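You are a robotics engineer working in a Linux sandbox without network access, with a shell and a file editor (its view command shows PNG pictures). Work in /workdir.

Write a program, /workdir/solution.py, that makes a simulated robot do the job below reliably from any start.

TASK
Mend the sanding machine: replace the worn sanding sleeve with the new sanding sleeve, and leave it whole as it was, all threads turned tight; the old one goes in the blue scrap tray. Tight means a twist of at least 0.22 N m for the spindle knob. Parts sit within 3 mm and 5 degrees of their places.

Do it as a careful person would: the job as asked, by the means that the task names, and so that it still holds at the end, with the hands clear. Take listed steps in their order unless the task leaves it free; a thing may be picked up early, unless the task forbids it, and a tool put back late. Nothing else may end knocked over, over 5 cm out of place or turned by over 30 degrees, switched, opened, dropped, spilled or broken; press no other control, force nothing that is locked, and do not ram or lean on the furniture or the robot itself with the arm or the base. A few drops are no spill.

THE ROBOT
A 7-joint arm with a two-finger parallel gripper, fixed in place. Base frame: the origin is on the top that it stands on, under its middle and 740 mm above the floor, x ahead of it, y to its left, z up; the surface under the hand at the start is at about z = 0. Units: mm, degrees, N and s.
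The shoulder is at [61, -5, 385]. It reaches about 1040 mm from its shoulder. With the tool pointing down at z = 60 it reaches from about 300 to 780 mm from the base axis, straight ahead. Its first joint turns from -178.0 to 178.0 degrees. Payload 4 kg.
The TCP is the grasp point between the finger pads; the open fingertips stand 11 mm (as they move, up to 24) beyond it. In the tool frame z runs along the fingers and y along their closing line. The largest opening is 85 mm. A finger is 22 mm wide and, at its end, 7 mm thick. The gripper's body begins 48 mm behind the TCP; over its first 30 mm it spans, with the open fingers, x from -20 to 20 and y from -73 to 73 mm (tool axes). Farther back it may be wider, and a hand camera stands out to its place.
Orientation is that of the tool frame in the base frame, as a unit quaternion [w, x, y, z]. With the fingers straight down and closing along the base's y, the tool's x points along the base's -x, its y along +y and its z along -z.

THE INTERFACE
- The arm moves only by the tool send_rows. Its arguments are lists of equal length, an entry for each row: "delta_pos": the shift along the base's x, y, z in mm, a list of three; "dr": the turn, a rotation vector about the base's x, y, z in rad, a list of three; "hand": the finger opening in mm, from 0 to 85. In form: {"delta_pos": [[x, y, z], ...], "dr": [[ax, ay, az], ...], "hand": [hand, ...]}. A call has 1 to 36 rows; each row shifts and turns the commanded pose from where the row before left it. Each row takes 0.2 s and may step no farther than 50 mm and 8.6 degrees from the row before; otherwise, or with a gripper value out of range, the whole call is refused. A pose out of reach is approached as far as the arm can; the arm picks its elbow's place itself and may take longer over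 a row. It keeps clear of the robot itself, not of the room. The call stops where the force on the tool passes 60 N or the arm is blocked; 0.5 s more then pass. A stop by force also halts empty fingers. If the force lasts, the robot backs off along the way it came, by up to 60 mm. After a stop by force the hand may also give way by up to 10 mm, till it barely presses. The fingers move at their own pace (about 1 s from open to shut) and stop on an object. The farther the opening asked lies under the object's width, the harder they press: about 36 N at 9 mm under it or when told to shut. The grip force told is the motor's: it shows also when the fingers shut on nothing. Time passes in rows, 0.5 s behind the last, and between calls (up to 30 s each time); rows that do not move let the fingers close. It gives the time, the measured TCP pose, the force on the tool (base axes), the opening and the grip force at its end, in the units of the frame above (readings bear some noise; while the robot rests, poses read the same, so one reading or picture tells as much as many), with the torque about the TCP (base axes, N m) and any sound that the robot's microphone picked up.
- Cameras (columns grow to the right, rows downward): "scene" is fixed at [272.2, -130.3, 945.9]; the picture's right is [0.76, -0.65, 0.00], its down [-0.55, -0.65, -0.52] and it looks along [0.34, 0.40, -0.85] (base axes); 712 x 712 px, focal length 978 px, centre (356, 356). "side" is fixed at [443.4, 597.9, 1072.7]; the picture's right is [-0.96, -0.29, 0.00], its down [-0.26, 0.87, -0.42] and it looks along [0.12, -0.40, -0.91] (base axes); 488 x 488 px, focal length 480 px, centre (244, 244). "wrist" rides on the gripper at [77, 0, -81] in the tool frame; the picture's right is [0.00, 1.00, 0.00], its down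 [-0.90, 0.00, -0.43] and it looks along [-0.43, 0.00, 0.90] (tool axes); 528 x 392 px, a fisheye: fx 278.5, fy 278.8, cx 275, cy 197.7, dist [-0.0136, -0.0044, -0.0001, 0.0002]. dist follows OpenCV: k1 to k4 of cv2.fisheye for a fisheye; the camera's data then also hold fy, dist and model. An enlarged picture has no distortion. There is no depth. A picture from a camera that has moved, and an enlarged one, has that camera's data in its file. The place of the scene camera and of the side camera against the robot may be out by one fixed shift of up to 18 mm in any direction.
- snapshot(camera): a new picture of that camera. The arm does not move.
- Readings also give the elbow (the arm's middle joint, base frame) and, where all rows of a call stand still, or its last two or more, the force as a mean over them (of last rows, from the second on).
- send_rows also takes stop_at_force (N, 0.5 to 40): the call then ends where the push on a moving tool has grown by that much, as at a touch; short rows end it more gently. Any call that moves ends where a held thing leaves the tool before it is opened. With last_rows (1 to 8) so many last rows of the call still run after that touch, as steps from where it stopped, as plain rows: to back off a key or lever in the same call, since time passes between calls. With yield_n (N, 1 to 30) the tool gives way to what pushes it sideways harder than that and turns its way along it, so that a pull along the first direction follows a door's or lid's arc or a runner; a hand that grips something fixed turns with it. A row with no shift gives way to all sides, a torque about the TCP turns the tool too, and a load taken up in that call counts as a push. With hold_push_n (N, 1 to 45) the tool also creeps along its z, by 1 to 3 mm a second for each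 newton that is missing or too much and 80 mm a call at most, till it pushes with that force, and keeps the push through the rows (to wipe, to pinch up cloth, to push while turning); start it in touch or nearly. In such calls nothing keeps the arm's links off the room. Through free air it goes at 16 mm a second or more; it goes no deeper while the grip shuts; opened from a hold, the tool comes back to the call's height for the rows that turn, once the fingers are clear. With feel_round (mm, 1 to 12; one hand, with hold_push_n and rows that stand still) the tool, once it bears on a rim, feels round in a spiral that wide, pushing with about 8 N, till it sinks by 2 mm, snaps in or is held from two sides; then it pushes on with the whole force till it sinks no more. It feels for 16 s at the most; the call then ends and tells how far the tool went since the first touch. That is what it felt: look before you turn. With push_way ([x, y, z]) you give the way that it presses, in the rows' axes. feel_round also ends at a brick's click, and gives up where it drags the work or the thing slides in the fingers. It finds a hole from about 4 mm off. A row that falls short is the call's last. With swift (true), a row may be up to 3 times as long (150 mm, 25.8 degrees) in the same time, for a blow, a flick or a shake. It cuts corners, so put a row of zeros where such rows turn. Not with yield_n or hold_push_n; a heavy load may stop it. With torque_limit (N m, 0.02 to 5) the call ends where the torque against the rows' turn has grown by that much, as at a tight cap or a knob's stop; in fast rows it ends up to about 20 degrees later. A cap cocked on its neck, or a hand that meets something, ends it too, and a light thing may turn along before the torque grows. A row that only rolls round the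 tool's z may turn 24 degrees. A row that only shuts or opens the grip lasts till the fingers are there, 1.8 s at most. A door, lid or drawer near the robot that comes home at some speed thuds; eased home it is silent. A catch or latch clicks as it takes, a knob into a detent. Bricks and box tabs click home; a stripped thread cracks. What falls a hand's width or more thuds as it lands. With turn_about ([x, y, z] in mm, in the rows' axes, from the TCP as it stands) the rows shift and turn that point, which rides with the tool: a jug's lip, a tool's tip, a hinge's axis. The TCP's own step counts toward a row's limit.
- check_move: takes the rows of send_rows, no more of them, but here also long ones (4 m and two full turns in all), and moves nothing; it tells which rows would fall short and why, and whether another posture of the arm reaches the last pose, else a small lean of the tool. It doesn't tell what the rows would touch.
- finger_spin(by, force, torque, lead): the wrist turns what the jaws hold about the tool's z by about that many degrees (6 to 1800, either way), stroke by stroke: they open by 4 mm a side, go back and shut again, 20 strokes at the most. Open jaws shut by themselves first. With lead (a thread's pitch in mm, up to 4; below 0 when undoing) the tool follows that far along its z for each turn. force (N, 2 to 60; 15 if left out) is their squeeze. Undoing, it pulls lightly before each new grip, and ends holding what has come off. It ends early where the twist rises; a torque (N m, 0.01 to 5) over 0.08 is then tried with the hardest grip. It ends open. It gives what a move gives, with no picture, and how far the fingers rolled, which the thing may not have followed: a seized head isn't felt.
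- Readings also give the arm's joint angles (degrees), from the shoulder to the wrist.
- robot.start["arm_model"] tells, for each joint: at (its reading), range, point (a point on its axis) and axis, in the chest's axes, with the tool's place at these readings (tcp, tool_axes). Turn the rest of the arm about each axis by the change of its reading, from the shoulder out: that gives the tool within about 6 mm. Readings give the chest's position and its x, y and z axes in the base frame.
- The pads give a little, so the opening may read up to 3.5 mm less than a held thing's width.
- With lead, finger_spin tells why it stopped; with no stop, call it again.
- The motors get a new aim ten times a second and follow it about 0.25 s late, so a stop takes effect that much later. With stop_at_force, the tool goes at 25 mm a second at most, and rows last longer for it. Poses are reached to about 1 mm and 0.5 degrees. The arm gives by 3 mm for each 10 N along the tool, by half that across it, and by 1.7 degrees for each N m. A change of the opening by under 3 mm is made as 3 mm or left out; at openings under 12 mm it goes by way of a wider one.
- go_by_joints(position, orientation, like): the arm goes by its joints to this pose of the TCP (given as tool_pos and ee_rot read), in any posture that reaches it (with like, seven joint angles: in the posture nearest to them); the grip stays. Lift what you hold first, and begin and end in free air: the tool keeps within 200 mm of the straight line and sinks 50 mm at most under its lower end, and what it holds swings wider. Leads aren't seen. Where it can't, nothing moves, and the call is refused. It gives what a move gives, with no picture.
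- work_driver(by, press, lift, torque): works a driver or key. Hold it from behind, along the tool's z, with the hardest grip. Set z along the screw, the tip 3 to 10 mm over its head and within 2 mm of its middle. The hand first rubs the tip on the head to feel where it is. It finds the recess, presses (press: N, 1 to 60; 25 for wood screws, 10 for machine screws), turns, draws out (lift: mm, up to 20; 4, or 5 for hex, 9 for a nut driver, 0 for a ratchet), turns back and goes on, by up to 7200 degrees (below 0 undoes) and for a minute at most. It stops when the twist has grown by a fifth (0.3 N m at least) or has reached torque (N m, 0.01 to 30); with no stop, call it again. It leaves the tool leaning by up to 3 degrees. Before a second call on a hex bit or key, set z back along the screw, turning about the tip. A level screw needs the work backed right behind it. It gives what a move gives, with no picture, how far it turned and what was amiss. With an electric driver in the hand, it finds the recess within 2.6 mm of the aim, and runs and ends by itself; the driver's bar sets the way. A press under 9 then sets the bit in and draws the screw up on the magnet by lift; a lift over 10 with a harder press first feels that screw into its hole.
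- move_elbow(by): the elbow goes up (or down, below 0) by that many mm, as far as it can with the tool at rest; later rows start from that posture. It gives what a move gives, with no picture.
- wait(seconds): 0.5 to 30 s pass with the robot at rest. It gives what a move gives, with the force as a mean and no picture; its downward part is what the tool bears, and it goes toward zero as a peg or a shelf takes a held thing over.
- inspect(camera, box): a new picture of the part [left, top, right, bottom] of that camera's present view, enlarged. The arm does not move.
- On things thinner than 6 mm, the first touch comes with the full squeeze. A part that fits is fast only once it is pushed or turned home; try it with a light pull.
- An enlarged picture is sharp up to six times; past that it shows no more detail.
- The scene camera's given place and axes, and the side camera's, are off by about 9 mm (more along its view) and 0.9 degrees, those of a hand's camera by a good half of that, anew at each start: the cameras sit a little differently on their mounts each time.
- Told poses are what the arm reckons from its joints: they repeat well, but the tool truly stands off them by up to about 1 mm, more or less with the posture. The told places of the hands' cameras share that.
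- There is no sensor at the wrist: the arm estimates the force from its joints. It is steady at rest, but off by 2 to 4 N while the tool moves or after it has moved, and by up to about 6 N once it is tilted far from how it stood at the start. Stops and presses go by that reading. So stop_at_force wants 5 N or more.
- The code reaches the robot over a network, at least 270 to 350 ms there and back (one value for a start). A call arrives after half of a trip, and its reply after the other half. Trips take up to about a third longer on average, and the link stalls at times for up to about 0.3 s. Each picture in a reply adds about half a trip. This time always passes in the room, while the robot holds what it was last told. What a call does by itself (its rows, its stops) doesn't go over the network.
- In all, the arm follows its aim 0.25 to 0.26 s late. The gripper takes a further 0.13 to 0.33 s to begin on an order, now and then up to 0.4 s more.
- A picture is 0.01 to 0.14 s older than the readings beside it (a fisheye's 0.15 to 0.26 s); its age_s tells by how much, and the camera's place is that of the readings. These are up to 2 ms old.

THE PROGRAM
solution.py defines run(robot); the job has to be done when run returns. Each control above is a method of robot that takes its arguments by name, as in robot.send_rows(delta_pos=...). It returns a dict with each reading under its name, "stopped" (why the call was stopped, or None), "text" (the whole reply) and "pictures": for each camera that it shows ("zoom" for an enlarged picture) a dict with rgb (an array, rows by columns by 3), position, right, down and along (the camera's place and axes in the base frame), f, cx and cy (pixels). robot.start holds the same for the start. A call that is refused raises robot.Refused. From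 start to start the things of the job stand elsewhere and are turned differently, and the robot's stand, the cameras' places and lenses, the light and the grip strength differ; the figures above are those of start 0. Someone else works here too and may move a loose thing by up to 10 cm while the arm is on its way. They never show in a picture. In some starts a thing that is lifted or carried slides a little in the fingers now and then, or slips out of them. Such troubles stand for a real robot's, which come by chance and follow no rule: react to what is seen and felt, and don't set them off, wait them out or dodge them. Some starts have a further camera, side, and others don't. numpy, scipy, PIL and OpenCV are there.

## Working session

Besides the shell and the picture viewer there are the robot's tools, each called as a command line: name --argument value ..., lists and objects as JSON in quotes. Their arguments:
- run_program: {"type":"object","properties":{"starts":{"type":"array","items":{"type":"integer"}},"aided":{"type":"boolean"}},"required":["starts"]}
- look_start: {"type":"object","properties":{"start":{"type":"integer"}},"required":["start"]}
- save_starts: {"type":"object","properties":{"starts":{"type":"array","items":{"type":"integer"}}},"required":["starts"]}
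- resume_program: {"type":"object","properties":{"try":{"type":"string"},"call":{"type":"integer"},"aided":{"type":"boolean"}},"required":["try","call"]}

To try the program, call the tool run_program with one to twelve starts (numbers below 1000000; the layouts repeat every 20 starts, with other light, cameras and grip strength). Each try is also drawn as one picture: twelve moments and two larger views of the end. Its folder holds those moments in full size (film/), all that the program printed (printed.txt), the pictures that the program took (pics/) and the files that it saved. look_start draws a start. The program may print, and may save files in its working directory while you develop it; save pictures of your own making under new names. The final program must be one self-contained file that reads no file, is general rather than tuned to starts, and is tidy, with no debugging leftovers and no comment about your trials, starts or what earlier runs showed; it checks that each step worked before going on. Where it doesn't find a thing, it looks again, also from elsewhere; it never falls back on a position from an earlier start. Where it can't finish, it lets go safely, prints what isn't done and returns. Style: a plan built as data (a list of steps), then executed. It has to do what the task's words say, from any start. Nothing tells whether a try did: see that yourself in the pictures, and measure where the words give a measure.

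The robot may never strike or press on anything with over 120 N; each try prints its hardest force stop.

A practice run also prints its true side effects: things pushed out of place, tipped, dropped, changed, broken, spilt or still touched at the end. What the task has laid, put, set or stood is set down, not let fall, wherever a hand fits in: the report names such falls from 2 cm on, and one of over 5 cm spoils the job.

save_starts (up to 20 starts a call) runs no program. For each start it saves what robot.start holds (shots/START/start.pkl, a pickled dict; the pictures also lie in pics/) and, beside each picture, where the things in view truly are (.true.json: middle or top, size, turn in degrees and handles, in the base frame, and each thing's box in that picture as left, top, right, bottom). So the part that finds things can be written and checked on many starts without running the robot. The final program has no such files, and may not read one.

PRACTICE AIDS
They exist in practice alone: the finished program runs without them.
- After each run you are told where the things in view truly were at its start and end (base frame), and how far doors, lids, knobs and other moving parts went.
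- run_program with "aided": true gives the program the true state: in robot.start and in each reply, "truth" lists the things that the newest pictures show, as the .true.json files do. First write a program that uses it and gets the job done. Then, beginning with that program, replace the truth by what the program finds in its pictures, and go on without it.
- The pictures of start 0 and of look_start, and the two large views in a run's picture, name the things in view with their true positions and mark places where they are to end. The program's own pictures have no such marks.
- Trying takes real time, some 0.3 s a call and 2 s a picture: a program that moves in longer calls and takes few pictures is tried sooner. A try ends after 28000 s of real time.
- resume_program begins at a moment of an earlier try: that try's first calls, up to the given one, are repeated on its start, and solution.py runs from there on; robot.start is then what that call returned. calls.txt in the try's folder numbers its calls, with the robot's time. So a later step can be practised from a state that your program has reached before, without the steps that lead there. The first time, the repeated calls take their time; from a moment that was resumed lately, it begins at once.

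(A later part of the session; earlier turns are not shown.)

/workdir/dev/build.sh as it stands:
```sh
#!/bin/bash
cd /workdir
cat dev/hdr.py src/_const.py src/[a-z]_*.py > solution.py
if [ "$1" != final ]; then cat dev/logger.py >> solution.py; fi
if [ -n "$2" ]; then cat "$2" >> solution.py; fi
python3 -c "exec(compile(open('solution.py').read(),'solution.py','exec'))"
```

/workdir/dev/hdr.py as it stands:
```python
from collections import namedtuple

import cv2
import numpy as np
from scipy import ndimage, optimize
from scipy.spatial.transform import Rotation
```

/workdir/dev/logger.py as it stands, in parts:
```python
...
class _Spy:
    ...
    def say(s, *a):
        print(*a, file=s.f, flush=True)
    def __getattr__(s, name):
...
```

```bash
cd /workdir && cat src/d_arm.py src/e_job.py
```

```text
# --------------------------------------------------------------------- arm

def reach_margin(pos, rot):
    """How far, in mm, the wrist stays inside the shell that the elbow can span."""
    wrist = pos - 310 * rot.apply(UP)
    span = np.hypot(np.hypot(wrist[0], wrist[1]) - 61, wrist[2] - 385)
    return min(span - 255, 722 - span)


def swing_of(pos, rot):
    return wrap(heading_of(rot) - azimuth(pos))


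def lean_of(axis):
    """The lean that makes this axis, given in the tool's frame, stand upright."""
    return float(np.degrees(np.arctan2(axis[0], -axis[2])))


def hand_points(opening):
    """Points on the outside of the hand, in the tool's frame."""
    half = opening / 2
    boxes = [((-11, 11), (half, half + 9), (-12, 5, 22)), ((-14, 14), (half, half + 28), (-45, -30, -15)),
             ((-20, 20), (0, 36, 73), (-78, -48)), ((-65, 0, 45), (0, 42), (-150, -85)),
             ((62, 84, 106), (0, 18), (-115, -72)), ((-50, 30, 112), (0, 58), (-200, -150))]
    return np.array([[x, side * y, z] for xs, ys, zs in boxes for x in xs for y in ys for z in zs
                     for side in (-1, 1)], float)


class Arm:
    """Moves by absolute poses, keeps track of the commanded one and takes hand camera pictures."""

    def __init__(self, robot):
        self.robot = robot
        self.reading = robot.start
        self.aim = tool_frame(robot.start)
        self.asked = 85.0
        self.lens = robot.start["pictures"]["wrist"]
        self.mount = self.aim.inverse() * camera_frame(self.lens)
        self.fix = Frame([0, 0, 0], Rotation.identity())

    @property
    def pos(self):
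        return np.array(self.reading["tool_pos"], float)

    @property
    def opening(self):
        return self.reading["opening"]

    def follow(self, frames, openings=None, **options):
        """Sends one row for each frame. Tells whether the call was stopped."""
        openings = openings or [self.asked] * len(frames)
        for first in range(0, len(frames), 36):
            path, hands = [self.aim] + frames[first:first + 36], openings[first:first + 36]
            steps = list(zip(path, path[1:]))
            self.reading = self.robot.send_rows(
                delta_pos=[(b.pos - a.pos).tolist() for a, b in steps],
                dr=[(b.rot * a.rot.inv()).as_rotvec().tolist() for a, b in steps],
                hand=[float(h) for h in hands], **options)
            self.aim, self.asked = path[-1], hands[-1]
            if self.reading["stopped"]:
                self.aim = self._nearest(steps)
                return True
        return False

    def _nearest(self, steps):
        """A stop leaves the commanded pose on the rows' line, as far along as the tool got."""
        tool, options = tool_frame(self.reading), []
        for a, b in steps:
            shift, turn = b.pos - a.pos, (b.rot * a.rot.inv()).as_rotvec()
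            way = np.concatenate([shift, 100 * turn])
            got = np.concatenate([tool.pos - a.pos, 100 * (tool.rot * a.rot.inv()).as_rotvec()])
            t = np.clip(got @ way / max(way @ way, 1e-9), 0, 1)
            options.append((np.linalg.norm(got - t * way), Frame(a.pos + t * shift, Rotation.from_rotvec(t * turn) * a.rot)))
        return min(options, key=lambda option: option[0])[1]

    def path(self, pos, rot=None, step=45.0):
        """A straight way to the pose, on which the wrist does not pass through its stop."""
        start, rot = self.aim, self.aim.rot if rot is None else rot
        turn = swing_of(pos, rot) - swing_of(start.pos, start.rot) + wrap(azimuth(pos) - azimuth(start.pos))
        if abs(wrap(turn)) < 15 and level_gap(pos, start.pos) < 30:
            turn = wrap(turn)
        tilt = (start.rot.inv() * about_vertical(-turn) * rot).as_rotvec()
        count = int(np.ceil(max(np.linalg.norm(pos - start.pos) / step,
                                (abs(turn) + np.degrees(np.linalg.norm(tilt))) / 8.4, 1)))
        return [Frame(start.pos + t * (pos - start.pos),
                      about_vertical(t * turn) * start.rot * Rotation.from_rotvec(t * tilt))
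                for t in np.arange(1, count + 1) / count]

    def move(self, pos, rot=None, opening=None, step=45.0):
        """A move through free air."""
        frames = self.path(pos, rot, step)
        stopped = self.follow(frames, None if opening is None else [opening] * len(frames))
        if stopped or np.linalg.norm(self.pos - pos) > 12:
            raise Setback(f"the arm did not get to its pose ({self.reading['stopped'] or 'out of reach'})")

    def shift(self, by, step=45.0):
        return self.follow(self.path(self.aim.pos + by, step=step))

    def rise_to(self, z, step=45.0):
        if self.aim.pos[2] < z - 1:
            self.move(at_height(self.aim.pos, z), step=step)

    def feel(self, by, force=7.0, step=2.0):
        """A slow shift that ends at a touch. Tells whether there was one."""
        return self.follow(self.path(self.aim.pos + by, step=step), stop_at_force=force)

    def settle(self, pos, within=0.5, weights=(1, 1, 1)):
        """Takes out what friction leaves between the commanded and the measured position."""
        for _ in range(4):
            error = (pos - self.pos) * weights
            size = np.linalg.norm(error)
            if size < within:
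                break
            self.shift(error * max(0.5, 1 - 0.6 / size))

    def rolled(self, degrees, rise=0.0, start=None):
        """Frames that roll the hand about the vertical."""
        start, count = start or self.aim, max(1, int(np.ceil(abs(degrees) / 23.5)))
        return [Frame(start.pos + t * rise * UP, about_vertical(t * degrees) * start.rot)
                for t in np.arange(1, count + 1) / count]

    def grip(self, opening):
        self.follow([self.aim], [opening])

    def jump(self, pos, rot):
        """Goes by the joints, into the posture with the elbow up and the wrist in mid range."""
        x, y, z, w = rot.as_quat().tolist()
        try:
            self.reading = self.robot.go_by_joints(position=pos.tolist(), orientation=[w, x, y, z],
                                                   like=[azimuth(pos), 10, 0, 95, 0, 55, 0])
        except self.robot.Refused:
            self.move(pos, rot)
            return
        self.aim = tool_frame(self.reading) if self.reading["stopped"] else Frame(pos, rot)

    def twist(self, readings):
        """The mean torque about the vertical."""
        values = []
        for _ in range(readings):
            self.reading = self.robot.wait(seconds=0.5)
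            values.append(self.reading["moment"][2])
        return float(np.mean(values))

    def look(self, points=None, margin=10):
        """The hand camera's view, enlarged on the given points if there are any."""
        if points is not None:
            whole = View(self.lens)
            pixels = whole.project(points, tool_frame(self.reading) * self.mount * self.fix)
            size = np.array(whole.rgb.shape[1::-1])
            half = float(np.clip(np.ptp(pixels, axis=0).max() / 2 + margin, 44, size.min() / 2))
            middle = np.clip((pixels.min(0) + pixels.max(0)) / 2, half, size - half)
            box = [int(v) for v in (*(middle - half), *(middle + half))]
            return View(self.robot.inspect(camera="wrist", box=box)["pictures"]["zoom"], self.fix)
        self.reading = self.robot.snapshot(camera="wrist")
        return View(self.reading["pictures"]["wrist"], self.fix)

    def tool_in(self, view):
        """The tool's frame when this hand camera picture was taken."""
        return view.told * self.mount.inverse()


# --------------------------------------------------------------------- job

def surround(place, part, extra=0.0):
    """Points round a part, for the camera to take in."""
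    return np.vstack([circle(place.foot + h * place.axis, 23 + extra, place.axis, 12) for h in (0, part.height)])


class Job:
    """What is known of the bench, and the steps of the repair."""

    def __init__(self, robot):
        self.robot, self.arm = robot, Arm(robot)
        self.spindle = self.table_turn = self.tray = None
        self.sightings = []
        self.places = {}
        self.held = self.in_hand = None

    # ---- what is where

    @property
    def outward(self):
        return azimuth(self.spindle)

    def on_spindle(self, z):
        return at_height(self.spindle, z)

    def floor_under(self, point):
        local = about_vertical(-self.table_turn).apply(point - self.spindle)
        return TABLE_Z if np.abs(local[:2]).max() < TABLE_HALF else 0.0

    def clearance(self, pos, rot, opening, ignore=None):
        """The gap between the hand, above its pads, and the machine or the loose parts."""
        points = Frame(pos, rot).out(hand_points(opening))
        local = np.abs(about_vertical(-self.table_turn).apply(points - self.spindle))
        beside = np.linalg.norm(np.maximum(local[:, :2] - TABLE_HALF, 0), axis=1)
        gaps = [np.maximum(beside, 3 * (points[:, 2] - TABLE_Z) + 12)]
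        posts = [(self.spindle, 200)] + [(place.foot, place.foot[2] + part.height)
                                         for part, place in self.places.items() if part != ignore]
        for foot, top in posts:
            gaps.append(np.maximum(np.linalg.norm(points[:, :2] - foot[:2], axis=1) - 30, points[:, 2] - top))
        return float(np.min(gaps))

    def best_attitude(self, pos, options, opening, ignore=None):
        """The (heading, lean) that is within reach, clear of things and easiest on the wrist."""
        def cost(option):
            rot = attitude(*option)
            margin = min(reach_margin(pos + dz * UP, rot) for dz in (0, 60))
            swing = abs(swing_of(pos, rot))
            return (4 * max(0, 25 - self.clearance(pos, rot, opening, ignore)) + 6 * max(0, 15 - margin)
                    + 0.6 * abs(option[1]) + 0.05 * swing + 10 * max(0, swing - 135))
        return min(options, key=cost)

    def travel(self, pos, rot, opening=None):
        """Up, over the spindle's height, and down to the pose."""
        arm = self.arm
        hanging = 25.0 if self.held is None else np.linalg.norm(self.in_hand.foot) + 5
        safe = 208 + hanging
        if level_gap(arm.aim.pos, pos) > 25 or angle_between(arm.aim.rot.apply([1, 0, 0]), rot.apply([1, 0, 0])) > 20:
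            arm.rise_to(safe)
            arm.move(at_height(pos, max(safe, pos[2])), rot, opening)
            self.check_hold()
        if np.linalg.norm(arm.aim.pos - pos) > 0.01 or (arm.aim.rot * rot.inv()).magnitude() > 0.001:
            arm.move(pos, rot, opening)

    def overview(self, point, height=330.0):
        """A wide view from straight above the point."""
        way = towards(azimuth(point))
        distance = np.clip(np.hypot(*point[:2]) - 30, 440, 720)
        self.travel(distance * way + height * UP, attitude(azimuth(point), 25))
        return self.arm.look()

    # ---- finding the machine

    def find_machine(self):
        arm = self.arm
        views = [View(picture) for picture in self.robot.start["pictures"].values()]
        trays = [view.on_level(outlines[0], TRAY_RIM / 2).mean(0)
                 for view in views if (outlines := blue_outlines(view))]
        bearings = [azimuth(tray) for tray in trays if 400 < np.hypot(*tray[:2]) < 1200][:1]
        bearings += [azimuth(arm.pos) + turn for turn in (0, 45, -45, 90, -90)]
        arm.rise_to(380)
        for bearing in bearings:
            if abs(wrap(bearing)) < 130:
                arm.jump(480 * towards(bearing) + 400 * UP, attitude(bearing, 25))
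                found = find_machine(arm.look())
                if found is not None:
                    self.spindle = at_height(found, 0)
                    return
        raise Setback("the machine is not in sight")

    def sight_spindle(self):
        """Adds a picture of the throat ring and the knob to those that place the spindle and the camera."""
        view = self.arm.look(np.vstack([circle(self.on_spindle(TABLE_Z), THROAT_RADIUS),
                                        circle(self.on_spindle(KNOB_TOP), 21)]), 14)
        throat = find_throat(view, self.spindle, 16)
        inserts = [found for found in find_inserts(view, KNOB_TOP, free_depth=True)
                   if np.linalg.norm(found[0] - self.on_spindle(KNOB_TOP)) < 35]
        if throat is None or not inserts:
            raise Setback("the knob and the throat ring are not both in sight")
        self.sightings.append((view, throat[1], inserts[0][1]))
        self.arm.fix, foot, slack = calibrate(self.sightings, self.spindle)
        if slack > 3:
            self.sightings.clear()
            raise Setback("the pictures of the spindle disagree")
        self.spindle = at_height(foot, 0)
        view.frame = view.told * self.arm.fix
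        return view

    def measure_machine(self):
        arm = self.arm
        wide = self.overview(self.spindle)
        found = find_machine(wide)
        if found is None:
            self.find_machine()
            raise Setback("the machine was not where it seemed to be")
        self.spindle = at_height(found, 0)
        for swing, z in ((0, 290), (120, 240), (0, 240), (-120, 240)):
            arm.move(self.on_spindle(z), attitude(self.outward + swing))
            view = self.sight_spindle()
        self.places[KNOB] = Place(self.on_spindle(KNOB_SEAT), UP, knob_turn(view, self.on_spindle(KNOB_TOP)))
        wide.frame = wide.told * arm.fix
        self.table_turn = table_turn(wide, self.spindle)
        self.tray = find_tray(wide)
        if (sleeve := self.spot(NEW, wide)) is not None:
            self.places[NEW] = sleeve

    # ---- finding loose parts

    def spot(self, part, view, near=None):
        """The part's place in this view, or None."""
        if part == NEW:
            fits = [fit_resting_sleeve(view, outline, (0.0,)) for outline in red_outlines(view)[:4]]
            fits = [fit for fit in fits if fit[2] > 0.6]
            if fits:
                middle, axis, _ = max(fits, key=lambda fit: fit[2])
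                return Place(middle - axis * SLEEVE_LENGTH / 2, axis)
        if part == KNOB:
            for top, _ in find_inserts(view, near.foot[2] + INSERT_HEIGHT):
                return Place(top - INSERT_HEIGHT * UP, UP, knob_turn(view, top))
        if part == WASHER:
            foot, evidence = find_washer(view, near.foot, 12)
            if evidence > 0.45:
                return Place(foot, UP)
        return None

    def look_at(self, part, extra=12.0):
        """Looks closely at where the part was last seen. Gives its place, or None if it is not there."""
        known = self.places[part]
        place = self.spot(part, self.arm.look(surround(known, part, extra)), known)
        if place is None or level_gap(place.foot, known.foot) > extra + 10:
            return None
        self.places[part] = place
        return place

    def search(self, part):
        known = self.places.pop(part, None)
        for point in [self.spindle if known is None else known.foot, 0.7 * self.spindle]:
< truncated lines 319-357 >
... UP)
        return place

    def lower_to(self, z, force=7.0, step=2.0):
        """Lowers the held part until it bears on something. Gives its foot's height over z."""
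        for _ in range(3):
            before = self.held_place().foot[2]
            touched = self.arm.feel((z - 6 - before) * UP, force, step)
            height = self.held_place().foot[2] - z
            if not touched or height < 2 or before - z - height < 0.7:
                break
        return height

    def pick_up(self, part):
        arm = self.arm
        for _ in range(5):
            place = self.places.get(part) or self.search(part)
            headings = np.arange(0, 360, 10) if place.turn is None else place.turn + np.arange(0, 360, 60)
            leans = (0, -10, -20, -30, 10, 20, 30) if part == NEW else (0,)
            rot = attitude(*self.best_attitude(place.foot + part.grip * UP, [(h, l) for h in headings for l in leans],
                                               part.clear, part))
            self.travel(place.foot + (part.height + 55) * UP, rot, part.clear)
            if (place := self.look_at(part)) is None:
                self.search(part)
                continue
            grip = place.foot + part.grip * UP
            arm.move(place.foot + (part.height + 30) * UP)
            blocked = arm.feel(grip - arm.aim.pos, 9, 5)
            if not blocked:
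                arm.settle(grip, 0.8)
                place = self.look_at(part, 4)
            if blocked or place is None or level_gap(place.foot, arm.pos) > 4:
                arm.shift((part.height + 55 - part.grip) * UP)
                continue
            self.close_on(part, place)
            self.measure_hold(arm.look(surround(place, part, 4)), grounded=True)
            return
        raise Setback(f"the {part.name} could not be picked up")

    def measure_hold(self, view, grounded=False):
        """Measures where the part sits in the fingers. Tells whether it sits well enough to be fitted."""
        part, tool = self.held, self.arm.tool_in(view)
        expected = self.held_place(tool)
        if part == NEW:
            place, share = fit_held_sleeve(view, expected, tool, self.arm.opening)
            good = share > 0.6
        elif part == WASHER:
            foot, evidence = find_washer(view, expected.foot, 6)
            place, good = Place(foot, expected.axis), evidence > 0.45
        else:
            found = find_inserts(view, expected.foot[2] + INSERT_HEIGHT)
            good = bool(found)
            place = Place(found[0][0] - INSERT_HEIGHT * UP, expected.axis) if good else expected
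        if good:
            self.note_hold(part, place, tool)
        return good

    def park(self, side):
        """Stands the held part on the machine's table, to one side of the spindle."""
        part, heading = self.held, self.outward + side
        spot = self.on_spindle(TABLE_Z) + 78 * towards(heading)
        self.travel(*self.pose_for(spot + 10 * UP, heading))
        self.check_hold()
        if self.lower_to(TABLE_Z) > 8:
            raise Setback(f"something is under the {part.name}")
        self.places[part] = Place(at_height(self.let_go(45).foot, TABLE_Z), UP)
        if self.look_at(part) is None:
            raise Setback(f"the {part.name} is not standing where it was put")

    def line_up(self, z, swings=(0, 40, -40, 80, -80, 110, -110)):
        """Brings the held part over the spindle with its foot at z, by what one picture shows of both."""
        arm = self.arm
        heading = self.outward + max(swings, key=lambda swing: min(
            30, *(reach_margin(*self.pose_for(self.on_spindle(h), self.outward + swing)) for h in (SLEEVE_SEAT, z))))
        self.travel(*self.pose_for(self.on_spindle(z), heading))
        self.check_hold()
        view = arm.look(np.vstack([circle(self.on_spindle(TABLE_Z), THROAT_RADIUS),
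                                   surround(self.held_place(), self.held)]))
        if not self.measure_hold(view):
            raise Setback(f"the {self.held.name} sits askew in the fingers")
        throat, _, share = fit_circle(view, shade(view), self.on_spindle(TABLE_Z), THROAT_RADIUS, 1, 0.12, (3, 1.2))
        axis = throat if share > 0.3 and level_gap(throat, self.spindle) < 2.5 else self.spindle
        return axis, heading

    def centre_at(self, axis, z, heading):
        pos, rot = self.pose_for(at_height(axis, z), heading)
        self.arm.move(pos, rot, step=12)
        self.arm.settle(pos, 0.45, (1, 1, 0))

    # ---- taking apart

    def regrip(self, back, rise=0.0):
        """Opens, rolls back by a whole number of lobes and shuts on the knob again."""
        arm = self.arm
        level = Frame(arm.aim.pos + rise * UP, arm.aim.rot)
        frames = [level, level] + arm.rolled(back, start=level)
        frames += [frames[-1]] * 3
        arm.follow(frames, [KNOB.squeeze] + [KNOB.clear - 3] * (len(frames) - 2) + [KNOB.squeeze])
        if abs(arm.opening - KNOB.width) > 6.5:
            raise Setback("the fingers lost the knob")

    def grasp_fitted_knob(self, side):
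        """Takes the knob on the spindle by its flats, with the wrist swung far to one side."""
        arm, place = self.arm, self.places[KNOB]
        swing = side * (SWING - 30)
        swing += wrap(place.turn - self.outward - swing, 60)
        grip = self.on_spindle(place.foot[2] + KNOB.grip)
        self.travel(grip + 32 * UP, attitude(self.outward + swing), KNOB.clear)
        if arm.feel(grip - arm.aim.pos, 9, 5):
            raise Setback("the fingers met something beside the knob")
        return swing

    def unscrew_knob(self):
        arm = self.arm
        swing = self.grasp_fitted_knob(-1)
        self.sight_spindle()
        foot = self.on_spindle(KNOB_SEAT)
        arm.settle(foot + KNOB.grip * UP)
        self.close_on(KNOB, Place(foot, UP))
        for _ in range(14):
            stroke = SWING - swing
            rise, start = THREAD_PITCH * stroke / 360, arm.pos[2]
            self.note_hold(KNOB, Place(foot, UP), tool_frame(arm.reading))
            frames = arm.rolled(stroke, rise)
            if arm.follow(frames + [Frame(frames[-1].pos + 4.5 * UP, frames[-1].rot)] * 2):
                raise Setback("the knob would not turn")
            if arm.pos[2] - start - rise > 2.2:
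                arm.move(arm.aim.pos + 22 * UP, step=8)
                self.check_hold()
                return
            foot, swing = foot + rise * UP, -SWING
            self.regrip(-2 * SWING, -4.5)
        raise Setback("the knob does not come off")

    def park_knob(self):
        self.park(-90)

    def remove_washer(self):
        arm = self.arm
        self.places[WASHER] = Place(self.on_spindle(WASHER_SEAT), UP)
        self.travel(self.on_spindle(235), attitude(self.outward), WASHER.clear)
        if (place := self.look_at(WASHER)) is None:
            raise Setback("the washer is not on the spindle")
        grip = place.foot + WASHER.grip * UP
        if arm.feel(grip - arm.aim.pos, 9, 5):
            raise Setback("the fingers met something beside the washer")
        arm.settle(grip, 0.7)
        self.close_on(WASHER, place)
        arm.move(arm.aim.pos + 38 * UP, step=8)
        self.check_hold()
        self.park(90)

    def locate_tray(self):
        for point in (self.spindle, *([self.tray[0]] if self.tray else []),
                      *(750 * towards(self.outward + turn) for turn in (25, -25))):
            if (tray := find_tray(self.overview(point))) is not None:
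                self.tray = tray
                return
        raise Setback("the scrap tray is not in sight")

    def pull_worn_sleeve(self):
        arm = self.arm
        if self.tray is None:
            self.locate_tray()
        tray, grip = self.tray[0], self.on_spindle(SLEEVE_SEAT + WORN.grip)
        lean = max((25, 30, 35, 20, 10, 0), key=lambda lean: min(
            25, reach_margin(at_height(tray, 75), attitude(azimuth(tray), lean)),
            *(reach_margin(grip + dz * UP, attitude(self.outward, lean)) for dz in (0, 125))))
        self.travel(self.on_spindle(230), attitude(self.outward, lean), WORN.clear)
        arm.move(self.on_spindle(192))
        if arm.feel(grip - arm.aim.pos, 9, 5):
            raise Setback("the fingers met something beside the worn sleeve")
        arm.settle(grip, 0.7)
        self.close_on(WORN, Place(self.on_spindle(SLEEVE_SEAT), UP))
        arm.move(arm.aim.pos + 125 * UP, step=10)
        self.check_hold()

    def scrap_worn_sleeve(self):
        arm = self.arm
        for _ in range(4):
            middle = self.tray[0]
            lean = lean_of(self.in_hand.axis)
            spot = at_height(middle, TRAY_FLOOR)
            options = [(azimuth(middle) + turn, lean) for turn in range(-60, 61, 10)]
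            heading, _ = self.best_attitude(spot + WORN.grip * UP, options, WORN.clear)
            pos, rot = self.pose_for(spot + 110 * UP, heading)
            arm.move(at_height(0.35 * self.spindle + 0.65 * pos, arm.aim.pos[2]), rot)
            arm.move(pos)
            self.check_hold()
            tray = find_tray(arm.look())
            if tray is not None and level_gap(tray[0], middle) < 12:
                break
            self.locate_tray()
        else:
            raise Setback("the scrap tray does not stay in sight")
        arm.move(self.pose_for(spot + 14 * UP, heading)[0], step=25)
        self.check_hold()
        self.lower_to(TRAY_FLOOR)
        self.places[WORN] = self.let_go(70)
        arm.look()
        arm.move(at_height(0.35 * self.spindle + 0.65 * arm.aim.pos, 235))

    # ---- putting together

    def fit_over_spindle(self, part, hover, mouth, seat, force):
        arm = self.arm
        if self.held != part:
            self.pick_up(part)
        for _ in range(4):
            axis, heading = self.line_up(hover)
            self.centre_at(axis, mouth, heading)
            if abs(self.lower_to(seat, force, 4)) < 2.5:
                self.let_go(235 - arm.aim.pos[2])
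                return
            arm.move(self.pose_for(at_height(axis, hover), heading)[0], step=10)
        raise Setback(f"the {part.name} does not go onto the spindle")

    def fit_new_sleeve(self):
        self.fit_over_spindle(NEW, THREAD_TIP + 15, WASHER_SEAT + 7, SLEEVE_SEAT, 12)
        self.arm.look(surround(Place(self.on_spindle(SLEEVE_SEAT), UP), NEW, 20))

    def fit_washer(self):
        self.fit_over_spindle(WASHER, THREAD_TIP + 14, THREAD_TIP + 4, WASHER_SEAT, 9)
        self.places[WASHER] = Place(self.on_spindle(WASHER_SEAT), UP)
        if self.look_at(WASHER) is None:
            raise Setback("the washer is not on its seat")

    def start_knob(self):
        arm = self.arm
        if self.held != KNOB:
            self.pick_up(KNOB)
        for _ in range(5):
            axis, heading = self.line_up(THREAD_TIP + 14, (SWING,))
            self.centre_at(axis, THREAD_TIP + 3, heading)
            if self.lower_to(THREAD_TIP - 6, 6) < 2.5:
                arm.shift(-2.5 * UP)
                arm.follow(arm.rolled(-2 * SWING, -THREAD_PITCH * 2 * SWING / 360), torque_limit=SEATING_TWIST)
                before = arm.pos[2]
                arm.shift(7 * UP)
                if arm.pos[2] - before < 2:
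                    arm.shift(-4.5 * UP)
                    return
            arm.move(arm.aim.pos + 20 * UP, step=10)
        raise Setback("the knob does not catch the thread")

    def tighten_knob(self):
        arm = self.arm
        for _ in range(14):
            self.regrip(60 * ((SWING + 1 - swing_of(arm.aim.pos, arm.aim.rot)) // 60))
            stroke = SWING + swing_of(arm.aim.pos, arm.aim.rot)
            slack = arm.reading["moment"][2]
            if arm.follow(arm.rolled(-stroke, -THREAD_PITCH * stroke / 360), torque_limit=SEATING_TWIST):
                break
        else:
            raise Setback("the knob does not come to its seat")
        for _ in range(14):
            arm.follow(arm.rolled(-4))
            if arm.reading["moment"][2] - slack > FINAL_TWIST - 0.1 and (loaded := arm.twist(3)) - slack > FINAL_TWIST:
                break
        loaded = arm.twist(3)
        arm.grip(KNOB.clear)
        self.held = None
        if loaded - arm.twist(4) < LEAST_TWIST:
            raise Setback("the knob is not tight")
        arm.move(arm.aim.pos + 40 * UP)

    def check_machine(self):
        self.arm.look(np.vstack([circle(self.on_spindle(TABLE_Z), THROAT_RADIUS), circle(self.on_spindle(KNOB_TOP), 21)]))
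        self.overview(self.spindle)


Step = namedtuple("Step", "title action tries")

PLAN = [
    Step("find the machine", Job.find_machine, 1),
    Step("measure the machine", Job.measure_machine, 3),
    Step("unscrew the spindle knob", Job.unscrew_knob, 1),
    Step("put the knob aside", Job.park_knob, 1),
    Step("take off the clamping washer", Job.remove_washer, 1),
    Step("pull off the worn sleeve", Job.pull_worn_sleeve, 1),
    Step("put the worn sleeve in the scrap tray", Job.scrap_worn_sleeve, 1),
    Step("fit the new sleeve", Job.fit_new_sleeve, 2),
    Step("fit the clamping washer", Job.fit_washer, 2),
    Step("start the knob on its thread", Job.start_knob, 2),
    Step("tighten the knob", Job.tighten_knob, 1),
    Step("check the machine", Job.check_machine, 1),
]


def run(robot):
    job = Job(robot)
    for index, step in enumerate(PLAN):
        for _ in range(step.tries):
            try:
                step.action(job)
                break
            except (Setback, robot.Refused) as setback:
                print(f"{step.title}: {setback}")
        else:
            print("Not done:", "; ".join(later.title for later in PLAN[index:]))
            return
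    print("Done.")
```

```bash
cd /workdir && grep -n "def search" -A 48 src/e_job.py
```

```text
155:    def search(self, part):
156-        known = self.places.pop(part, None)
157-        for point in [self.spindle if known is None else known.foot, 0.7 * self.spindle]:
158-            place = self.spot(part, self.overview(point), known)
159-            if place is not None:
160-                self.places[part] = place
161-                return place
162-        raise Setback(f"the {part.name} is not in sight")
163-
164-    # ---- holding
165-
166-    def close_on(self, part, place):
167-        arm = self.arm
168-        arm.grip(part.squeeze)
169-        if abs(arm.opening - part.width) > 2.5:
170-            arm.grip(part.clear)
171-            raise Setback(f"the fingers did not shut on the {part.name}")
172-        self.note_hold(part, place, tool_frame(arm.reading))
173-        self.places.pop(part, None)
174-
175-    def note_hold(self, part, place, tool):
176-        self.held, self.in_hand = part, Place(tool.into(place.foot), tool.rot.inv().apply(place.axis))
177-
178-    def held_place(self, tool=None):
179-        tool = tool or tool_frame(self.arm.reading)
180-        return Place(tool.out(self.in_hand.foot), tool.rot.apply(self.in_hand.axis))
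181-
182-    def check_hold(self):
183-        if self.held is not None and self.arm.opening < self.held.width - 4:
184-            part, self.held = self.held, None
185-            raise Setback(f"the {part.name} slipped out of the fingers")
186-
187-    def pose_for(self, foot, heading):
188-        """The tool's pose that holds the part upright with its foot there."""
189-        rot = attitude(heading, lean_of(self.in_hand.axis))
190-        return foot - rot.apply(self.in_hand.foot), rot
191-
192-    def let_go(self, rise):
193-        part, place = self.held, self.held_place()
194-        self.arm.grip(part.clear)
195-        self.held = None
196-        self.arm.move(self.arm.aim.pos + rise * UP)
197-        return place
198-
199-    def lower_to(self, z, force=7.0, step=2.0):
200-        """Lowers the held part until it bears on something. Gives its foot's height over z."""
201-        for _ in range(3):
202-            before = self.held_place().foot[2]
203-            touched = self.arm.feel((z - 6 - before) * UP, force, step)
```

```bash
cd /workdir && python3 - <<'E'
s=open('dev/logger.py').read()
s=s.replace("print(*a, file=s.f, flush=True)","s.f.write(' '.join(map(str, a)) + '\\n'); s.f.flush()")
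open('dev/logger.py','w').write(s)
E
dev/build.sh && wc -l solution.py
```

```text
1250 solution.py
```

run_program --starts '[40,48]' --aided true

```text
start 40: the program ran to its end; ended at 382 s after 196 calls; force stops 0; side effects: bobbin knob is still touched; picture: runs/011_start40/film.png
truly, at the start (base frame, mm): new sanding sleeve middle [332.0, 182.0, 38.0], turned 134.0 degrees; clamping washer middle [594.0, 127.0, 170.0], turned -135.0 degrees; spindle knob middle [594.0, 127.0, 187.0], turned -135.0 degrees; worn sanding sleeve middle [594.0, 127.0, 124.0], turned -135.0 degrees; bobbin scrap top [778.0, 324.0, 4.0], turned -150.0 degrees
truly, at the end (base frame, mm): new sanding sleeve middle [594.0, 128.0, 124.0], turned 113.0 degrees; clamping washer middle [594.0, 128.0, 170.0], turned -84.0 degrees; spindle knob middle [594.0, 128.0, 220.0], turned 102.0 degrees; worn sanding sleeve middle [783.0, 325.0, 42.0], turned -124.0 degrees; bobbin scrap top [779.0, 324.0, 4.0], turned -150.0 degrees; sanding machine leaflet middle [905.0, 130.0, 133.0], turned -138.0 degrees; blue scrap tray middle [779.0, 324.0, 18.0], turned -150.0 degrees; walnut cross rail middle [364.0, -60.0, 9.0], turned -45.0 degrees; long maple rail middle [325.0, -120.0, 9.0], turned -45.0 degrees
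fit the new sleeve: the new sleeve does not go onto the spindle
start the knob on its thread: the spindle knob sits askew in the fingers
start the knob on its thread: the spindle knob sits askew in the fingers
Not done: start the knob on its thread; tighten the knob; check the machine

start 48: the program ran to its end; ended at 294 s after 138 calls; force stops 0; side effects: bobbin knob is still touched; picture: runs/011_start48/film.png
truly, at the start (base frame, mm): new sanding sleeve middle [103.0, -237.0, 38.0], turned -179.0 degrees; clamping washer middle [57.0, -523.0, 170.0], turned 135.0 degrees; spindle knob middle [57.0, -523.0, 187.0], turned 135.0 degrees; worn sanding sleeve middle [57.0, -523.0, 124.0], turned 135.0 degrees; bobbin scrap top [275.0, -615.0, 4.0], turned 114.0 degrees
truly, at the end (base frame, mm): new sanding sleeve middle [57.0, -523.0, 124.0], turned 173.0 degrees; clamping washer middle [57.0, -524.0, 170.0], turned 168.0 degrees; spindle knob middle [57.0, -521.0, 223.0], turned 6.0 degrees; worn sanding sleeve middle [277.0, -614.0, 42.0], turned 153.0 degrees; bobbin scrap top [275.0, -615.0, 4.0], turned 114.0 degrees; sanding machine leaflet middle [39.0, -784.0, 133.0], turned 139.0 degrees; blue scrap tray middle [275.0, -615.0, 18.0], turned 114.0 degrees; walnut cross rail middle [-131.0, -294.0, 9.0], turned -135.0 degrees; long maple rail middle [-191.0, -255.0, 9.0], turned -135.0 degrees
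start the knob on its thread: the spindle knob sits askew in the fingers
start the knob on its thread: the spindle knob sits askew in the fingers
Not done: start the knob on its thread; tighten the knob; check the machine
```

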